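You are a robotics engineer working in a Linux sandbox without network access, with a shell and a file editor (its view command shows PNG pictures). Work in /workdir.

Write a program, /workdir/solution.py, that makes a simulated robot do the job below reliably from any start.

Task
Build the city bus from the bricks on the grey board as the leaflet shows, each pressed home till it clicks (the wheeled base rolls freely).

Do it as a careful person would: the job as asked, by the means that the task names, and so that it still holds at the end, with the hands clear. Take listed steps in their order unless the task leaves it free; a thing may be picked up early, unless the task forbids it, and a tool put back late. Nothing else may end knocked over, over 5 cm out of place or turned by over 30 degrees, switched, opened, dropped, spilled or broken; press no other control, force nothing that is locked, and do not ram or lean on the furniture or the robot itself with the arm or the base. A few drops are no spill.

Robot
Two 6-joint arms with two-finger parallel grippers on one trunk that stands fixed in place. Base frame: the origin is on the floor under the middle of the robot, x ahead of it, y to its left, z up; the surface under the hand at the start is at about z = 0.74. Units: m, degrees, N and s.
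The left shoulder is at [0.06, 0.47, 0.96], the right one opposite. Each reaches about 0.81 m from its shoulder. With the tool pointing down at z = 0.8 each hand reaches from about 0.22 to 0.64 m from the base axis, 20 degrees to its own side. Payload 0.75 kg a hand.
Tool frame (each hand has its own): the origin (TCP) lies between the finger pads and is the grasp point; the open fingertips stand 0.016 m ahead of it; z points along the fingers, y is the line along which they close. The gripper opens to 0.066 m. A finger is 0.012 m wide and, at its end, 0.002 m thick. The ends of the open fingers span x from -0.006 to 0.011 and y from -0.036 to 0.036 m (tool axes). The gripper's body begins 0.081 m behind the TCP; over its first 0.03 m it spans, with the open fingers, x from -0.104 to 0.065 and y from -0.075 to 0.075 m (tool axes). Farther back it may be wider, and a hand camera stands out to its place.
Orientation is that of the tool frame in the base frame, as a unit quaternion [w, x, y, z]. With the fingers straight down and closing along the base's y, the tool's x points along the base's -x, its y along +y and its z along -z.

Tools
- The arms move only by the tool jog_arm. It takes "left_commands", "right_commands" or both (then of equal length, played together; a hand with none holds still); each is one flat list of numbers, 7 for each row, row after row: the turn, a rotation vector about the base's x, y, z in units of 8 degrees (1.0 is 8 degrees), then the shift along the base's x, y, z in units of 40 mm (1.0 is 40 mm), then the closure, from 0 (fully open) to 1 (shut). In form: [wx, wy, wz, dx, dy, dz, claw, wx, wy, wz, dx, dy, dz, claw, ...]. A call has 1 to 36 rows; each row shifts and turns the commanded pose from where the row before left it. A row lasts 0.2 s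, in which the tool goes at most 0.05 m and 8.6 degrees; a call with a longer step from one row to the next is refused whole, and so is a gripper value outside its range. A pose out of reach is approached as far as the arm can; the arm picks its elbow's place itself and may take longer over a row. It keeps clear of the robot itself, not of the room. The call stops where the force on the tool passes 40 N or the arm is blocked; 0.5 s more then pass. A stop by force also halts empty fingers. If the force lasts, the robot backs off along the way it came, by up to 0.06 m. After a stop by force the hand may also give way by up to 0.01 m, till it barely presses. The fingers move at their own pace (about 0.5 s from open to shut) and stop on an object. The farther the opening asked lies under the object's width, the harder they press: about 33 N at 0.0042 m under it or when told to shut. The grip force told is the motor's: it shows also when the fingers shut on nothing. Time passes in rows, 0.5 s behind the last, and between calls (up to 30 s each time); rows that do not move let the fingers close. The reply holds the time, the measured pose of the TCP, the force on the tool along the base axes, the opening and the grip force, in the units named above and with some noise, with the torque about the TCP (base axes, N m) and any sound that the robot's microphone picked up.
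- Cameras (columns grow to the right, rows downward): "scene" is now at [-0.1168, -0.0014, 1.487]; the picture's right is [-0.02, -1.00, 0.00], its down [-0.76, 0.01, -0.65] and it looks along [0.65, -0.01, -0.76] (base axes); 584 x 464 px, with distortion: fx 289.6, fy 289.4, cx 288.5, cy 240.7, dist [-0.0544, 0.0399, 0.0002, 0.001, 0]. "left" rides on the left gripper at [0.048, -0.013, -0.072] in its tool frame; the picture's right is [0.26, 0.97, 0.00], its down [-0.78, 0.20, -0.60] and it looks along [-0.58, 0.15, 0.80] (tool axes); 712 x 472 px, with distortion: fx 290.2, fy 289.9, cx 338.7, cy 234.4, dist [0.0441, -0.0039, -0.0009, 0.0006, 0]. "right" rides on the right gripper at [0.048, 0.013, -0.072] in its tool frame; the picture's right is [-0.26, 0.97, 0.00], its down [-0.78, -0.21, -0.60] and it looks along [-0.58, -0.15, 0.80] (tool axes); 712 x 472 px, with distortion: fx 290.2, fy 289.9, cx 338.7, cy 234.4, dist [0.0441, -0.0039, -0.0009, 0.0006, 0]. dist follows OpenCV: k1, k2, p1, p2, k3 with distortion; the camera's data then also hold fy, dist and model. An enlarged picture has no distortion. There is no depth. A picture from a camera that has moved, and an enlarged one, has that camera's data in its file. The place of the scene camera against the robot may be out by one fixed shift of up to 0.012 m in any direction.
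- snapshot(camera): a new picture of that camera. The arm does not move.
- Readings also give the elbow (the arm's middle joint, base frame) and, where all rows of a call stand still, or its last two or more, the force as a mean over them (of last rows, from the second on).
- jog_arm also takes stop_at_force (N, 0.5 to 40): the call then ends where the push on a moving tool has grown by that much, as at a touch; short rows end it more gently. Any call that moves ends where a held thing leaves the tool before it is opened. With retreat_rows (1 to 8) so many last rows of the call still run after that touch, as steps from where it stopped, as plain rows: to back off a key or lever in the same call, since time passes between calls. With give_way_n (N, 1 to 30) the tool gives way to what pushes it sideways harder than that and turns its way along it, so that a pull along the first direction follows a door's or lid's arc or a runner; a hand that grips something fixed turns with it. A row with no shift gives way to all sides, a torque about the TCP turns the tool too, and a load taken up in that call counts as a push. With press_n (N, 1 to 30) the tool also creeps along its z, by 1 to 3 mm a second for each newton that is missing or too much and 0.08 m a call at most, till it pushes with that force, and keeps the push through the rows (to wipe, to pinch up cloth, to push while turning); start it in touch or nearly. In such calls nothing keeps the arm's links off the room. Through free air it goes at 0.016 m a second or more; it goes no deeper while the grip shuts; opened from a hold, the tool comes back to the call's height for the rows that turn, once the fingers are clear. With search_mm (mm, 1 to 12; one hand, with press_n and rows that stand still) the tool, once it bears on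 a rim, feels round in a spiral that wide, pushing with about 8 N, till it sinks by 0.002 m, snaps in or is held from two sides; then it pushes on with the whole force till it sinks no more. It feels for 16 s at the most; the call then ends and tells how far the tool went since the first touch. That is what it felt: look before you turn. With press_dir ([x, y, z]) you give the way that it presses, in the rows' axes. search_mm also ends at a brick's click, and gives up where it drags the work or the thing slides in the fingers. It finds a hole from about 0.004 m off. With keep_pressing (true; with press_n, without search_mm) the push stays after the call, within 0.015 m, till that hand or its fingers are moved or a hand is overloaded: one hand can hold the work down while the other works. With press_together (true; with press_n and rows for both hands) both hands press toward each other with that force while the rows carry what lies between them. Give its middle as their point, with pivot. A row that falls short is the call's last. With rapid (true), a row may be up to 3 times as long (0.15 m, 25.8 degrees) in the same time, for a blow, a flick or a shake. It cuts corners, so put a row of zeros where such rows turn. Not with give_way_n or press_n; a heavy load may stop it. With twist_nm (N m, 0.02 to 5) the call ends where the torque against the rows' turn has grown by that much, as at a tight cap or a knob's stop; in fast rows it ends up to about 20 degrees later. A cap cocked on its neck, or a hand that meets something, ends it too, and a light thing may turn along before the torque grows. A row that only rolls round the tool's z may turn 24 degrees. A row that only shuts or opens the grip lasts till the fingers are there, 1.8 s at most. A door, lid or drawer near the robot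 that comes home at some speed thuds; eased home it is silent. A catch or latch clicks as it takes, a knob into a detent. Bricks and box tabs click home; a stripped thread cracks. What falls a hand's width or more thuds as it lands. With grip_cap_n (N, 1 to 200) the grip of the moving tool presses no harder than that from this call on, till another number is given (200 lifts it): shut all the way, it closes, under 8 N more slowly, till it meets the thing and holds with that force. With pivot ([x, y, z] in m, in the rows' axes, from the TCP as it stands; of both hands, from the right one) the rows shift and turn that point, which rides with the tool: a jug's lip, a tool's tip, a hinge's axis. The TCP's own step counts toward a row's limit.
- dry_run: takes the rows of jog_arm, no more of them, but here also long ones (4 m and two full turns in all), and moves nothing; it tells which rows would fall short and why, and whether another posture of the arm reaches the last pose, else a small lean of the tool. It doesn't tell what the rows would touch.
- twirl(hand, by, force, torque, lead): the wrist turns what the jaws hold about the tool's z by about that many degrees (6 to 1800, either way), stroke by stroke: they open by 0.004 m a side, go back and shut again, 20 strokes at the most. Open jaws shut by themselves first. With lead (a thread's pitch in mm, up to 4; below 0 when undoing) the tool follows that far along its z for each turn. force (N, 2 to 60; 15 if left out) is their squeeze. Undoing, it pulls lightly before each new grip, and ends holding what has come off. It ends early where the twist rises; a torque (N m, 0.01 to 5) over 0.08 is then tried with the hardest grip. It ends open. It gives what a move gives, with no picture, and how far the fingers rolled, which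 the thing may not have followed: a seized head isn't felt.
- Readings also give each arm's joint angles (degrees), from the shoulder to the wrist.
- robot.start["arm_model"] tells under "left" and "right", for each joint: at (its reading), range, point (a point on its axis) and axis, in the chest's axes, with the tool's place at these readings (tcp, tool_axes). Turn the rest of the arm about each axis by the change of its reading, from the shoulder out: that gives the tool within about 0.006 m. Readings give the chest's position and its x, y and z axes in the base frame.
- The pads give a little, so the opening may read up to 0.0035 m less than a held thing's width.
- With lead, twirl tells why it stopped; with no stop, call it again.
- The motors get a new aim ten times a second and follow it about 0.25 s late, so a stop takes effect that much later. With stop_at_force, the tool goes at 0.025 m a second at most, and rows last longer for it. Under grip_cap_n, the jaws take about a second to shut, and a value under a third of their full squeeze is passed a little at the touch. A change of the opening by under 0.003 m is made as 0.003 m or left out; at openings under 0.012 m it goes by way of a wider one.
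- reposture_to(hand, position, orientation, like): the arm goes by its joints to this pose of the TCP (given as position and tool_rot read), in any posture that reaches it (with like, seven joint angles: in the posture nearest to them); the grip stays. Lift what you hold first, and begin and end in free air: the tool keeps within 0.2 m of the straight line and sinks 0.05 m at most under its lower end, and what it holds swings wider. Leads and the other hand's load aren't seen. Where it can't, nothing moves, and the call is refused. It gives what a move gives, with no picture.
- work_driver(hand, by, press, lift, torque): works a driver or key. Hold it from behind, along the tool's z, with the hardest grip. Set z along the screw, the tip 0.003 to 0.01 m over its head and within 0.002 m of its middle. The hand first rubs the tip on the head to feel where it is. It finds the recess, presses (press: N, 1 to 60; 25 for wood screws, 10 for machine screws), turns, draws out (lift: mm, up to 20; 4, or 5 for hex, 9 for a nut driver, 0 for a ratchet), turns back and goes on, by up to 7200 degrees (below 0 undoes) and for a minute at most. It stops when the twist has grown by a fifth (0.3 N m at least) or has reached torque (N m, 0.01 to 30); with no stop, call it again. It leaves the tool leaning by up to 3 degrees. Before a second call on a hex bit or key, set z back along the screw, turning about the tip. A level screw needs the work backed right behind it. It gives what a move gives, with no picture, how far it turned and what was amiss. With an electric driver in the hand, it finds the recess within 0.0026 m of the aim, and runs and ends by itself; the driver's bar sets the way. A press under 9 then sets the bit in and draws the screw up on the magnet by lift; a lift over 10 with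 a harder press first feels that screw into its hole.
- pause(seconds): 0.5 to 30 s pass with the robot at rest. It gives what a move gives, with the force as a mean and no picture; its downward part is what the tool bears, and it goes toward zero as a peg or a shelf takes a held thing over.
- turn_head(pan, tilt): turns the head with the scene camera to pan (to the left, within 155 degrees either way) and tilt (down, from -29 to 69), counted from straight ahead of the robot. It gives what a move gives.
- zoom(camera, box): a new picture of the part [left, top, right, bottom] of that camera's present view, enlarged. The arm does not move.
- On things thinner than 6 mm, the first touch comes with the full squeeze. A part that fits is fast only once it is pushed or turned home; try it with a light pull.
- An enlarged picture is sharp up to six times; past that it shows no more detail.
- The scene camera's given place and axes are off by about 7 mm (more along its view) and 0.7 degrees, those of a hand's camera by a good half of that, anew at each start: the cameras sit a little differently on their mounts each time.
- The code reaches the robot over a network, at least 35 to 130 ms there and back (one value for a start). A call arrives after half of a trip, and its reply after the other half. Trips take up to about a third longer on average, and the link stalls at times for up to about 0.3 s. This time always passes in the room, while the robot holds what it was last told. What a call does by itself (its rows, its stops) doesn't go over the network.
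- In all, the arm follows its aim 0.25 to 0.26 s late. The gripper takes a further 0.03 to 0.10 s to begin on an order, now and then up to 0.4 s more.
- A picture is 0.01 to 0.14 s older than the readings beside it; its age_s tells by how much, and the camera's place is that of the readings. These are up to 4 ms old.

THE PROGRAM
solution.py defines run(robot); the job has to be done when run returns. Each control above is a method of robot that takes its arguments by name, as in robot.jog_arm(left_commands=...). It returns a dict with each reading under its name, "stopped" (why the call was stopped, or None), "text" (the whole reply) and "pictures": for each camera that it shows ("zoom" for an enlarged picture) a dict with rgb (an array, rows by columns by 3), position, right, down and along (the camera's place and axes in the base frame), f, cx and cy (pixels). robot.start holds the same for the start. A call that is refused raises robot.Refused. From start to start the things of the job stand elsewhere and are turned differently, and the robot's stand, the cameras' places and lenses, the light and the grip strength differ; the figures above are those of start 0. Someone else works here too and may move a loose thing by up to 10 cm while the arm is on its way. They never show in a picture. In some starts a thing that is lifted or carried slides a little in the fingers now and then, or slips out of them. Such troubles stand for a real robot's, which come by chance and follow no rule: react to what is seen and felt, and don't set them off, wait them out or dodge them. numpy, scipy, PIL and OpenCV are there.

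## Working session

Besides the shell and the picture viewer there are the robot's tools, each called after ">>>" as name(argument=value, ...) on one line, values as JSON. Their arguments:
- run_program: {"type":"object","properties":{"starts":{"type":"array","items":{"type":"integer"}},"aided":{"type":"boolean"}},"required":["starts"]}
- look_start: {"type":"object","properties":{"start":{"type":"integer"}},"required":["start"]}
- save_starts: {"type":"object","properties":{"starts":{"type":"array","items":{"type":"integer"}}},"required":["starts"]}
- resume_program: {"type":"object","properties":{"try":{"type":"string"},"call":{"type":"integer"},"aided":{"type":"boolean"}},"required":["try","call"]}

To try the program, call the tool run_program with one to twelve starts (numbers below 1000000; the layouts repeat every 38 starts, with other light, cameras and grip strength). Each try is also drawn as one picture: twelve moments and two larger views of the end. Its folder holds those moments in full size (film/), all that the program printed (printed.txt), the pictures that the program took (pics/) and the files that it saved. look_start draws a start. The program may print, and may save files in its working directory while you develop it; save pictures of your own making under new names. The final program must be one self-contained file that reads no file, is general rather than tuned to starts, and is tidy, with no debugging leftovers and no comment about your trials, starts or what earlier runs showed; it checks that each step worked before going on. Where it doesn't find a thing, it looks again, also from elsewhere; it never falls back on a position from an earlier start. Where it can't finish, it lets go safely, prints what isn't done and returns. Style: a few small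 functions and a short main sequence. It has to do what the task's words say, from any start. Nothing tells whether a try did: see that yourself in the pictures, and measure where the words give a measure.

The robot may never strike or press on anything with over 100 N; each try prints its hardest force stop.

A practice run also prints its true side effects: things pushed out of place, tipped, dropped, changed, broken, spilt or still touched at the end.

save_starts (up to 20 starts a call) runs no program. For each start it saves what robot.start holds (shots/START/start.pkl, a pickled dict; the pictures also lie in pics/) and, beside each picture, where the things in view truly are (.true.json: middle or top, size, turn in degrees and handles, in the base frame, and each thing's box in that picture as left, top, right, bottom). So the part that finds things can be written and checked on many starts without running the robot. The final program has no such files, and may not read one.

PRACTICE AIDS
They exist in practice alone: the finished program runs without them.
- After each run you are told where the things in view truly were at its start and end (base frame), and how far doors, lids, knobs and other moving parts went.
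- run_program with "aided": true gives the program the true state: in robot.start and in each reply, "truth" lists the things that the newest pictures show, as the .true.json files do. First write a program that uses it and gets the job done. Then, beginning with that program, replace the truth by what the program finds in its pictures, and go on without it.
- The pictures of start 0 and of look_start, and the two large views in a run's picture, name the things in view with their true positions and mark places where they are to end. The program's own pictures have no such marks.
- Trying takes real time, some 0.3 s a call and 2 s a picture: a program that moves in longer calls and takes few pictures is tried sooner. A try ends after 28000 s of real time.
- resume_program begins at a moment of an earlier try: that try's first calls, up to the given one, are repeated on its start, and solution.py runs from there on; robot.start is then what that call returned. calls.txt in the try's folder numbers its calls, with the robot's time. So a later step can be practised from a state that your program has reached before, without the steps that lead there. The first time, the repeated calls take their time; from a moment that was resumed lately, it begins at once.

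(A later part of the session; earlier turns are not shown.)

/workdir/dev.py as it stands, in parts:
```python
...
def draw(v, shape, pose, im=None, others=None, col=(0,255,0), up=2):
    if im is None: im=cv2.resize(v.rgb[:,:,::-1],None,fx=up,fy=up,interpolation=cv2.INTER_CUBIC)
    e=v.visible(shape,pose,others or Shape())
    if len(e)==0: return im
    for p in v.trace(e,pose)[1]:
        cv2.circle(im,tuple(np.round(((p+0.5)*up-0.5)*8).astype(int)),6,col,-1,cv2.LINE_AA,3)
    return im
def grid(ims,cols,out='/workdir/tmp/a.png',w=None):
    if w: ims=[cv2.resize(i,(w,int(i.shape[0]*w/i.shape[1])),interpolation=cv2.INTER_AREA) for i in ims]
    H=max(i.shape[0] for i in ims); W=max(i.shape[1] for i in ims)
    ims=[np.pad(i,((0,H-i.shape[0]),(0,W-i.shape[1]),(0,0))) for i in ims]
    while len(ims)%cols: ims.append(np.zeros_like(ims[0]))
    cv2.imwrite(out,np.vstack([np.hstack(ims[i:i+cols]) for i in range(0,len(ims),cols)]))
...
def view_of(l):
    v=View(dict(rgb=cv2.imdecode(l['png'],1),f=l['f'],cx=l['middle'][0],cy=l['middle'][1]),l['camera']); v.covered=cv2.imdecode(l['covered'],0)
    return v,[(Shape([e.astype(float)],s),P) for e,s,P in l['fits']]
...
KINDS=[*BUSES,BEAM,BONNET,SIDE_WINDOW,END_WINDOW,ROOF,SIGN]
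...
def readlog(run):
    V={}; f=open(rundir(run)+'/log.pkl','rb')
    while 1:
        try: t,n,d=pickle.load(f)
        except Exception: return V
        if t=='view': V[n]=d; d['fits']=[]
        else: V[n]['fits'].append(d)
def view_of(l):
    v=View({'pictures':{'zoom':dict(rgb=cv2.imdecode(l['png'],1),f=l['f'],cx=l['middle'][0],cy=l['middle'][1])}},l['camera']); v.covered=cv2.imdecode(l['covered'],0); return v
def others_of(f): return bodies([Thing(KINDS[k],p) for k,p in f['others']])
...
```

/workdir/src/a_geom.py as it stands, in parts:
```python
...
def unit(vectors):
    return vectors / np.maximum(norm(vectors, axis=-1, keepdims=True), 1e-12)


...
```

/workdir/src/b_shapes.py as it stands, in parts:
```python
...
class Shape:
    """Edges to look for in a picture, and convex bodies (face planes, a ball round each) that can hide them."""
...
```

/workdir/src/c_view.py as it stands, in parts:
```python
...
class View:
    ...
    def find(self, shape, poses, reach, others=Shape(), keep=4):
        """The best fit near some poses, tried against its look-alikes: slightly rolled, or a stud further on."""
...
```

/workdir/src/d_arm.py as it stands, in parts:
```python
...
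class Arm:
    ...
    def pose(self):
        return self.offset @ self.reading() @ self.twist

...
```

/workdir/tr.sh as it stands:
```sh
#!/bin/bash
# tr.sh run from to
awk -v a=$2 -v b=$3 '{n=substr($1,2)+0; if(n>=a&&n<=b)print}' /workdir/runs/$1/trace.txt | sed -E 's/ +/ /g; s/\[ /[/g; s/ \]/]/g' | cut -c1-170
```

View /workdir/tmp/a.png

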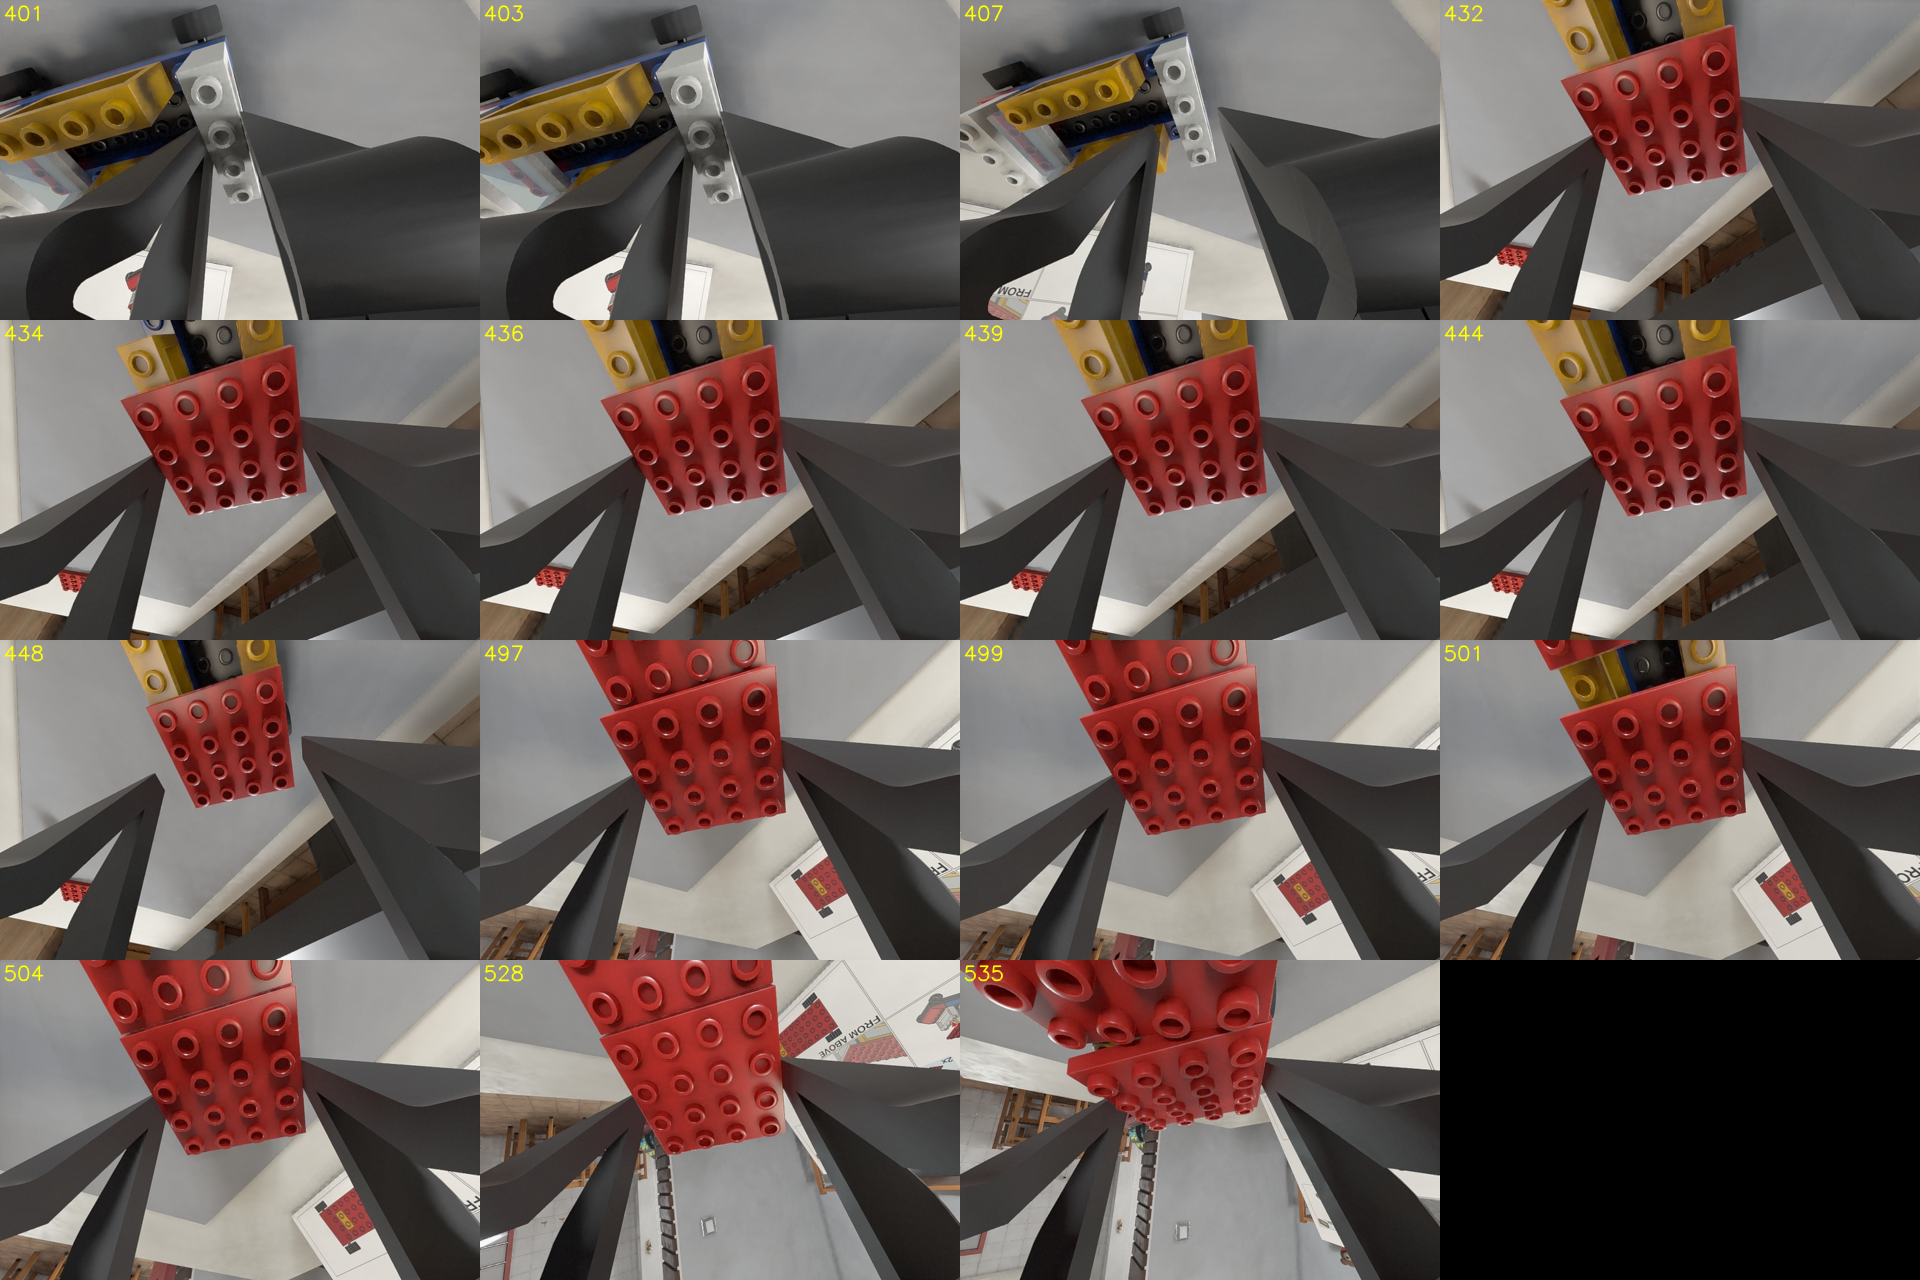

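```bash
cd /workdir; ./tr.sh 013_start8 0 450 | grep -E 'MOVE.*None|push [1-9]|!!' | cut -c1-62 | paste - - ; ./tr.sh 013_start8 490 512 | grep -E 'fit black|anchor'; ./tr.sh 013_start8 0 500 | grep anchor | cut -d s -f1
```

```text
[47] MOVE step 0 right the blue 1x8 brick cost 9 at [297.4 -32	[68] push 6 [-0.1 -0.1 -0.1] F[-9. -0.3 8.9] w14.5
[70] push 12 [0.1 0.1 -0.2] F[-2.6 -0.2 14.9] w14.5	[71] push 17 [-0. -0.2 -0.2] F[4.2 -0.3 20.6] w14.5
[72] !! jog_arm None click	[72] push 22 [0. 0.4 -2.8] F[10.5 -0.3 23.9] w14.5
[116] MOVE step 1 right the blue 1x8 brick cost 9 at [278.4 -8	[139] push 6 [-0.1 -0.1 0.1] F[4.2 -0.6 11.1] w14.5
[145] push 6 [0. 0. -0.2] F[5.5 0.2 13.6] w14.5	[151] push 6 [-0. -0.2 -0.5] F[4.9 -0.1 10.4] w14.5
[153] push 12 [-0. 0.1 -0.3] F[5. 1.3 14.5] w14.5	[154] push 17 [-0. 0.3 -0.2] F[2.1 0.1 20.1] w14.5
[155] push 22 [0. -0.1 -0.3] F[4.4 1.3 23.6] w14.5	[156] push 26 [-0.3 1.1 -2.5] F[1. -0.2 22.9] w14.5
[157] !! jog_arm None click	[157] push 30 [0.2 -0.1 -0.3] F[2.4 0.4 32.6] w14.5
[169] MOVE step 2 right the red sloped brick cost 12 at [366.9	[190] push 6 [0. -0.4 -0.3] F[-0.8 0.5 11.4] w62.3
[192] push 12 [-0.1 -0.2 0.] F[-3.8 -0.6 15.5] w62.3	[193] push 17 [-0.2 0.5 -0.2] F[8.2 0.4 21.8] w62.3
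[194] !! jog_arm None click	[194] push 22 [-0.7 1.9 -2.8] F[8.6 1.2 22.7] w62.3
[206] MOVE step 3 right the yellow window cost 7 at [368.5 -39	[224] push 6 [-0. 0.6 -0.7] F[3.3 0.6 9.5] w14.5
[226] push 12 [-0.4 0.3 -2.] F[4.4 0.3 12.7] w14.5	[227] !! jog_arm None click
[227] push 17 [0.3 0.3 -0.8] F[10.9 -1. 21.1] w14.5	[267] MOVE step 4 right the yellow window cost 8 at [287.9 -7.
[284] push 6 [-0.1 -0.1 -0.4] F[5.8 -0.4 9.9] w14.5	[286] push 12 [0. 0.4 -0.3] F[3.7 0.4 13.1] w14.5
[287] !! jog_arm None click	[287] push 17 [-0.3 -0.1 -2.7] F[0.3 0.6 15.7] w14.5
[328] MOVE step 5 right the white window cost 8 at [287.1 -1.6	[343] push 6 [-0.2 0.6 -0.1] F[-4.1 0.2 9.5] w14.5
[345] !! jog_arm None click	[345] push 12 [-1.5 -0. -3.5] F[2.1 -0.1 14.4] w14.5
[385] MOVE step 6 right the white window cost 8 at [287. -6.6 	[400] push 6 [-0.4 0.1 -2.1] F[-3.5 0.1 6.3] w14.5
[402] !! jog_arm None click	[402] push 12 [0. 0. -1.3] F[1.8 0.7 12.4] w14.5
[414] MOVE step 7 right the red 4x4 plate cost 13 at [362.9 -5	[438] push 6 [0. 0. -0.1] F[0.6 0. 8.1] w62.8
[440] push 12 [-0.1 -0.1 -0.3] F[2.5 -0.3 16.6] w62.8	[441] !! jog_arm None pop
[441] push 17 [0.6 -0.1 -1.6] F[10.2 0.5 19.1] w62.8	[442] push 22 [0. -0.1 -1.] F[5.6 0. 23.3] w62.8
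[443] !! jog_arm None click, click	[443] push 26 [0. -0.3 -2.3] F[9. 1. 25.7] w62.8
[493] fit black 0.68/143 [-0.8 0.6 5.3][0.8 -1.1 0.6]
[493] anchor [0.8 -14.5 -4.] [2.4 3.8 -1.8] q [35. -51. 70. -2. 69. 82.] sag [0. -1.4 -0.5 0.1 0.1 -0.] fr [0.11, 0.59, 0.27, 0.12, 0.18, 0.25]
[495] fit black 0.80/91 [-4.1 -0.1 -1.1][-0.1 4.3 -0.2]
[497] fit black 0.81/83 [-1.2 0.8 0.5][-0. 1.2 -0.1]
[499] fit black 0.83/101 [15.5 0.4 -0.3][0.1 0.5 -0.1]
[501] fit black 0.72/146 [-16.1 0.7 1.3][0.5 0.4 -0.1]
[504] fit black 0.73/121 [13.8 -0.7 2.8][-0.5 -7.2 0.]
[507] fit black 0.67/118 [12.8 -1.5 11.9][-0.8 -7.7 0.2]
[509] fit black 0.49/36 [14.4 -1.1 12.4][-0.4 -5.8 -0.3]
[511] fit black 0.81/109 [8.8 -1.8 9.8][-0.4 -4.1 0.]
[23] anchor [-5.3 -9.4 0.5] [0.9 2.9 -2.1] q [5. -49. 76. -0. 65. -46.] 
[49] anchor [-3.2 -11.4 -0.2] [-1. 2.6 -2.6] q [31. -77. 120. 4. 46. -59.] 
[64] anchor [-5.6 -11. -0.9] [-1.9 2.9 -2.] q [39. -43. 66. 3. 66. -95.] 
[86] anchor [1.8 -15.1 3.5] [6.4 1.5 0.6] q [-46. -29. 41. -0. 79. 32.] 
[118] anchor [1. -13. 0.1] [-1.4 2.3 -1.6] q [65. -40. 61. -1. 66. -22.] 
[133] anchor [-5.7 -11.4 -0.6] [-1.6 2.2 -2.4] q [38. -54. 85. 4. 55. -98.] 
[171] anchor [-3.9 -10.9 0.5] [1.9 1.7 -2.7] q [31. -66. 105. -2. 50. -8.] 
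[182] anchor [-4.9 -10.3 -0.9] [2.4 -2.1 -2.1] q [29. -45. 70. -2. 63. 77.] 
[208] anchor [-3.8 -15.8 1.5] [0.5 1.7 -2.3] q [13. -73. 110. 4. 53. 39.] 
[220] anchor [-5.2 -11. -0.3] [-1.8 3.2 -1.5] q [39. -42. 58. 1. 77. -95.] 
[241] anchor [-6.5 -15.1 2.5] [0.1 -0.4 1.5] q [-54. -35. 49. 6. 73. 15.] 
[269] anchor [1.1 -7.5 2.6] [-0.6 5.5 -1.9] q [64. -41. 58. -1. 69. -24.] 
[280] anchor [-4.4 -11.7 -0.6] [-2.2 2.1 -2.] q [35. -55. 79. 6. 66. -101.] 
[301] anchor [-8.8 -18.9 1.2] [-0.1 -1. 1.6] q [-30. -74. 113. -1. 51. -63.] 
[330] anchor [-3.9 -13.2 -0.6] [2.1 1.7 -1.8] q [65. -39. 55. -1. 71. -23.] 
[339] anchor [-5.1 -10.2 -1.] [2.3 2.4 -2.] q [30. -48. 66. 4. 70. -15.] 
[359] anchor [-7.4 -17.4 0.3] [-0.7 0.4 1.6] q [-26. -61. 93. 1. 58. 37.] 
[387] anchor [-3.2 -14.7 -3.1] [1.8 2.4 -2.3] q [63. -39. 55. 3. 73. -26.] 
[396] anchor [-4.7 -11.3 -0.7] [2.4 1.7 -2.] q [44. -52. 73. 4. 66. -2.] 
[416] anchor [-6.1 -10.7 0.5] [1.9 0.3 -2.9] q [-14. -72. 116. 7. 46. 69.] 
[428] anchor [-3.4 -11. 0.1] [-1.8 2.6 -1.7] q [42. -50. 68. 0. 74. -91.] 
[457] anchor [-6.6 -17.5 1.] [-1.4 0.2 1.2] q [-25. -45. 71. -0. 63. -38.] 
[482] anchor [-2.8 -12.8 1.7] [1.6 2.7 -2.4] q [63. -38. 57. -1. 67. -25.] 
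[493] anchor [0.8 -14.5 -4.] [2.4 3.8 -1.8] q [35. -51. 70. -2. 69. 82.] 
```

```bash
cd /workdir; ./tr.sh 013_start8 21 47 | cut -c1-90;  ./tr.sh 013_start8 96 169 | cut -c1-90
```

```text
[21] fit white 0.79/215 [-3.7 -0.3 7.7][-0.6 1.9 32.3]
[21] survey missing []
[21] MOVE step 0 right the black wheeled base cost 41 at [521.3 -428.8 745.8][-0. -0. 52.2
[21] pick
[22] go [-0.9 -0.6 -8.7] [-0.2 1.2 -0.4] F[-12.4 0.4 1.3] w66.0
[23] fit black 0.72/633 [16.6 3. 0.1][0.9 -2.9 -2.1]
[23] anchor [-5.3 -9.4 0.5] [0.9 2.9 -2.1] q [5. -49. 76. -0. 65. -46.] sag [-0. -0.7 -0.5
[24] go [0.7 0. -0.6] [0. 0.1 0.4] F[1.7 0. 4.3] w66.0
[25] fit black 0.80/636 [-0.4 -1.3 0.9][-0.1 0.2 -0.4]
[26] GO [-0.3 0.4 -0.9] [0.1 0.5 -0.1] F[2.5 0.8 4.1] w66.0
[27] fit black 0.81/629 [-0.1 0.1 0.2][0.1 0.1 -0.2]
[28] grip 0 F[0.9 -0.5 6.2] w62.8 32.5
[29] go [-4. -1.6 -7.4] [-0.1 1.2 -0.1] F[2.1 -0.7 -8.5] w62.8
[30] fit black 0.82/628 [0.7 0.2 0.1][-0.2 -0.1 -0.]
[30] put
[31] go [1.1 -0.2 2.5] [-0. -0.3 0.1] F[1.9 0.3 3.9] w62.8
[32] go [0. -0.1 1.3] [-0. -0.3 0.1] F[1.8 -0.2 3.5] w62.8
[33] fit black 0.81/610 [-0.1 0. 0.][0.1 0. -0.]
[34] GO [-0.7 -0.3 0.7] [-0.2 0.1 -0.] F[-11.1 -0.9 6.8] w62.8
[35] GO [-0.8 0.1 1.5] [-0. 0.3 -0.] F[-8.4 -0.5 7.] w62.8
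[36] GO [-0.4 0.2 2.4] [0.1 0.2 0.3] F[-4.7 0.1 9.8] w62.8
[37] GO [0. -2.2 6.2] [-0. 0.1 0.3] F[-9. -0.7 16.1] w62.8
[37] let_go
[38] push 0 [-0.7 -0.2 0.7] F[-8.2 -1. -0.5] w62.8
[39] grip 66 F[-7. -0.3 -1.2] w66.0 0.0
[40] go [-0.9 0.8 -1.4] [0.2 0.4 -0.1] F[1.7 1. -7.6] w66.0
[40] withdraw
[41] go [-2. 0.7 3.] [0.2 -0.6 -0.3] F[4.7 0.2 -4.6] w66.0
[47] fit black 0.73/814 [7.2 1.6 -9.3][0.1 -0.6 0.5]
[47] survey missing []
[47] MOVE step 0 right the blue 1x8 brick cost 9 at [297.4 -327.4 746.][-0. 0. 89.5] to No
[47] pick
[96] fit blue 0.78/211 [0.2 -1.2 -0.1][4.7 -0.5 0.]
[97] grip 0 F[-14.6 0.2 4.7] w14.5 33.2
[98] go [-2.6 -0.1 -9.] [0. 0.9 0.] F[0.2 -0.2 -7.3] w14.5
[99] fit blue 0.79/154 [0.2 0.1 1.3][-8.9 -0. 0.1]
[99] put
[100] go [2.1 0.8 6.2] [0.1 -0.7 -0.2] F[3.1 0.4 4.8] w14.5
[101] go [0.9 -0.7 1.3] [-0.1 -0.5 -0.1] F[3.9 0.3 4.2] w14.5
[102] fit blue 0.75/139 [-0. 0.7 0.1][2. 0. -0.]
[103] GO [-0.5 -0.1 -0.3] [-0.1 0. -0.] F[3.8 0.5 2.6] w14.5
[104] GO [-0.2 -0.4 1.7] [-0.1 0. -0.] F[-13. -0.2 6.3] w14.5
[105] GO [0.4 -0.2 4.5] [-0.2 -0.1 0.1] F[-6. 0.3 11.7] w14.5
[105] let_go
[106] push 0 [0.1 -0.6 0.] F[4.6 -0.4 -1.] w14.5
[107] grip 30 F[-4.1 -0.5 0.5] w29.4 0.0
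[108] go [-2.5 -0.4 -3.1] [-0.1 0.5 0.2] F[0.2 0.6 -8.5] w29.4
[108] withdraw
[109] go [-4.4 -1.5 1.] [0. -0.5 -0.1] F[1. -0.1 -7.2] w29.4
[115] fit blue 0.81/279 [-1.8 3. -10.8][-0.5 0.6 -0.7]
[116] fit black 0.76/944 [6.2 2.9 -8.5][0.2 -0.7 -0.]
[116] survey missing []
[116] MOVE step 1 right the blue 1x8 brick cost 9 at [278.4 -8.7 746.][-0. 0. 89.5] to Non
[116] pick
[117] go [0.1 -0.8 -2.4] [-0.1 0.1 0.] F[-15.2 -1.4 0.2] w29.4
[118] fit blue 0.77/185 [0.7 7.5 -0.9][0.5 0.6 0.5]
[118] anchor [1. -13. 0.1] [-1.4 2.3 -1.6] q [65. -40. 61. -1. 66. -22.] sag [-0. -0.8 -0.
[119] go [0.1 0.9 0.] [0.4 0.1 -0.2] F[2.5 -0.2 4.3] w29.4
[120] fit blue 0.82/233 [-0.2 -3.3 -0.3][3.2 -0. -0.6]
[121] go [0.8 0.4 0.8] [-0.4 -0. 0.3] F[-0. -0.1 4.8] w29.4
[122] fit blue 0.82/234 [0.8 -2. 0.3][-5.1 -0.2 0.1]
[123] go [-1.1 0.3 -1.] [0.3 0.4 -0.1] F[0.4 0.8 3.7] w29.4
[124] fit blue 0.82/231 [-1. 2.1 -0.4][5.2 0.3 -0.1]
[125] go [-0.5 -0.2 -0.9] [-0.1 -0.1 0.] F[-6.3 0.2 2.7] w29.4
[126] fit blue 0.82/234 [1. -2.4 0.7][-5.4 -0.4 0.]
[127] GO [0.4 -0.2 0.6] [0. -0. -0.] F[2.2 0.9 4.2] w29.4
[128] fit blue 0.79/215 [-1.2 0.8 -0.2][5.4 0.5 -0.1]
[129] grip 0 F[5.8 1.1 6.9] w14.5 33.0
[130] go [-3.4 0.2 -8.4] [0.1 1.2 -0.1] F[2.2 0.1 -8.4] w14.5
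[131] fit blue 0.85/144 [0.4 -0.1 0.3][-2.8 -0.4 0.3]
[131] attach
[132] go [1.5 0.2 3.3] [0.3 -0.5 0.] F[13.3 -0.8 -3.7] w14.5
[133] fit black 0.79/240 [6.3 3.5 0.8][0.2 -0. -0.8]
[133] anchor [-5.7 -11.4 -0.6] [-1.6 2.2 -2.4] q [38. -54. 85. 4. 55. -98.] sag [-0. -1.3 
[134] go [1.9 -0.7 3.6] [-0.2 -0.4 -0.1] F[1.5 0.2 4.5] w14.5
[135] fit blue 0.83/135 [0.2 0. -0.][0.1 -0.4 0.1]
[135] fit black 0.81/231 [1.6 0.5 0.2][0.7 -1. -0.8]
[136] go [0.4 0.2 1.6] [-0. 0.1 0.2] F[-0.1 0.5 3.5] w14.5
[137] fit blue 0.84/137 [-0.1 -0. 0.1][-0.1 0.2 -0.]
[137] fit black 0.81/235 [-0.4 -0.7 -0.][-0.2 0.8 0.6]
[138] GO [1.5 -2.3 3.7] [-0. -0.5 0.4] F[3.7 -1.1 12.7] w14.5
[139] push 6 [-0.1 -0.1 0.1] F[4.2 -0.6 11.1] w14.5
[140] fit blue 0.85/139 [0.1 -0.1 -0.][-0.6 -0.6 0.3]
[140] fit black 0.83/247 [2. 0.4 -0.][-0.1 -0. -0.1]
[140] misfit [2. 4.8] [-0.5 -1.1 4.8][-1.2 -0.6 0.8] hold [1.1 -0.2 6.3][-1.7 0.5 -0.6]
[141] push 0 [0.5 -0.3 0.3] F[7.3 0. 0.5] w14.5
[142] go [1. -0.1 1.2] [-0.1 -0.4 0.2] F[0.9 0.5 4.3] w14.5
[143] fit blue 0.85/138 [0. -0. 0.][-0.1 -0.1 0.]
[143] fit black 0.81/232 [0.1 -0.2 0.][-0. 0. 0.]
[144] GO [1.4 -0.5 3.9] [0.1 -0.5 0.4] F[0.3 -0.1 8.8] w14.5
[145] push 6 [0. 0. -0.2] F[5.5 0.2 13.6] w14.5
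[146] fit blue 0.85/137 [0.2 -0.1 -0.][-0.4 -0.7 0.2]
[146] fit black 0.82/242 [0.4 0. -0.][-0.1 -0. -0.]
[146] misfit [2.4 4.7] [-0.2 -1.7 4.7][-1. -0.7 0.6] hold [1. -0.1 6.3][-1.2 1.3 -0.7]
[147] push 0 [0.1 -0.7 0.2] F[1.9 0.4 -0.5] w14.5
[148] go [0.4 -0.1 0.8] [-0.2 -0.4 -0.2] F[1.1 0.3 4.3] w14.5
[149] fit blue 0.85/137 [0. 0. -0.][-0. 0. -0.]
[149] fit black 0.80/242 [0.5 -0.1 -0.1][0.1 -0.1 -0.1]
[150] GO [-0.4 0. 3.] [-0.1 0.1 0.5] F[-0.4 -0.2 8.1] w14.5
[151] push 6 [-0. -0.2 -0.5] F[4.9 -0.1 10.4] w14.5
[152] fit blue 0.82/130 [0. -0.1 0.][-0.5 -0.3 -0.1]
[152] fit black 0.84/263 [0. -0.2 -0.3][-0.3 0.4 0.5]
[152] misfit [0.4 3.6] [0.4 0.2 3.6][-0.6 0. 0.] hold [1. -0. 6.3][-0.7 1.6 -0.6]
[152] press
[153] push 12 [-0. 0.1 -0.3] F[5. 1.3 14.5] w14.5
[154] push 17 [-0. 0.3 -0.2] F[2.1 0.1 20.1] w14.5
[155] push 22 [0. -0.1 -0.3] F[4.4 1.3 23.6] w14.5
[156] push 26 [-0.3 1.1 -2.5] F[1. -0.2 22.9] w14.5
[157] !! jog_arm None click
[157] push 30 [0.2 -0.1 -0.3] F[2.4 0.4 32.6] w14.5
[158] fit blue 0.82/129 [0.1 0.1 0.1][0.3 -0.2 -0.2]
[158] fit black 0.83/264 [-1.4 0.1 -0.2][0.2 -0.1 -0.2]
[158] let_go
[159] push 0 [0.1 -1. 0.4] F[-1.6 0.5 0.7] w14.5
[160] grip 30 F[1.2 -0.2 0.6] w29.4 0.0
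[161] go [-2.1 -0.3 -2.3] [-0.1 0.1 0.1] F[1.1 -0.4 -8.1] w29.4
[162] fit black 0.75/583 [0.6 -0.3 0.7][0.1 -0.1 -0.]
[162] withdraw
[163] go [-2.9 -0.2 0.6] [-0. 0.1 -0.] F[2.2 0.3 -5.9] w29.4
[169] fit black 0.76/1049 [4.1 2.5 -6.6][-0.2 -0.4 0.3]
[169] survey missing []
[169] MOVE step 2 right the red sloped brick cost 12 at [366.9 -295.4 746.][-0. 0. 132.5] 
[169] pick
```

```bash
cd /workdir
cat > tmp/t11.py <<'EOF'
exec(open('dev.py').read())
src=open('src/b_shapes.py').read()
V=readlog('013')
def mk(c):
    def hides(self, eye, points):
        centres = self.balls[:, :3] - eye
        passes = (centres ** 2).sum(1) - (unit(points - eye) @ centres.T) ** 2
        point, body = np.nonzero(passes < self.balls[:, 3] ** 2)
        height = (self.planes[body, :, :3] @ points[point, :, None])[..., 0] + self.planes[body, :, 3] + 0.0001
        rise = (self.planes @ (*eye, 1))[body] - height + 1e-12 - c*norm(points[point]-eye,axis=1,keepdims=True)
        enters, leaves = np.where(rise < 0, -height / rise, 0).max(1), np.where(rise > 0, -height / rise, 1).min(1)
        return np.bincount(point[enters < leaves], minlength=len(points)) > 0
    return hides
for lo,hi in((49,74),(86,102),(118,158),(208,228),(269,288),(330,346),(387,403)):
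  for c in (0,.06,.12):
    Shape.hides=mk(c); o=[]
    for n in V:
        if lo<=n<=hi:
            for f in V[n]['fits']:
                if f['kind']>10:
                    v=view_of(V[n]); r=v.find(KINDS[f['kind']].shape,[f['pose']],.003,others_of(f)); o.append('%5.1f'%np.degrees(r.pose[2,1]))
    print(lo,c,''.join(o))
EOF
python tmp/t11.py; python - <<'EOF'
exec(open('dev.py').read())
V=readlog('013'); ims=[]
for n in (120,122,131,152,285,344):
    v=view_of(V[n]); f=[f for f in V[n]['fits'] if f['kind']>10][0]
    im=cv2.resize(v.rgb[:,:,::-1],None,fx=2,fy=2,interpolation=cv2.INTER_CUBIC); im=np.uint8(255*(im/255.)**.6)
    ims.append(draw(v,KINDS[f['kind']].shape,f['pose'],im)[:720,500:820])
grid(ims,6)
EOF
```

```text
49 0  -2.0 -3.7  1.0 -3.7  1.0  0.9  0.7  0.3  0.3  0.4
49 0.06  -1.5  0.9  1.0  1.1  1.0  1.0  0.8  0.4  0.3  0.4
49 0.12  -0.7 -0.0  1.1  0.2  1.1  1.3  1.6  0.5  0.5  1.0
86 0  -6.6  7.4  2.6  7.6  2.7  7.5 -1.1  1.7
86 0.06   0.7  7.4  7.6  7.6  7.6  7.5  1.1  2.7
86 0.12  -3.1  7.4  7.5  7.7  6.6  7.6  1.2  2.7
118 0   0.5  3.3  3.3  3.3 -2.1  3.3  1.0 -0.3 -0.8 -1.6 -0.8 -1.3 -0.7 -0.7 -0.7
118 0.06   2.6  3.3  3.3  3.4  3.3  3.3  1.1 -0.3 -0.8 -1.6 -0.8 -1.3 -0.7 -0.7 -0.7
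118 0.12   2.5  3.4  3.0  3.5  2.8  3.4  1.1 -0.3 -0.7 -0.7  0.3 -0.6  3.5  2.5  1.7
208 0   2.1 -1.0 -1.2 -1.2  0.4 -0.8  0.6 -0.1
208 0.06   0.7 -1.0 -1.2 -1.2 -0.9 -0.5  0.2 -0.2
208 0.12   0.1 -1.9 -2.4 -2.5 -1.9 -0.4 -0.1 -0.1
269 0  -0.5 -2.0 -1.7 -1.7 -1.7 -0.5  0.7  0.7
269 0.06  -3.8 -2.0 -2.2 -1.9 -1.8 -0.4  0.7  0.7
269 0.12  -4.3 -2.2 -4.1 -3.4 -2.8  0.3  0.6 -0.4
330 0  -4.3  0.2  0.3  0.5 -0.3 -1.2 -0.7
330 0.06  -4.3  0.0  0.2  0.4 -0.2 -1.2 -0.7
330 0.12  -4.4 -0.7 -0.3 -1.0  1.1 -1.1 -0.4
387 0  -0.9  0.2  0.0 -0.9  0.0  0.3  0.7
387 0.06   2.3  0.2  0.1 -0.8  1.0  0.6  0.6
387 0.12   3.4  0.9  0.7 -0.6  0.4 -0.2  0.0
```

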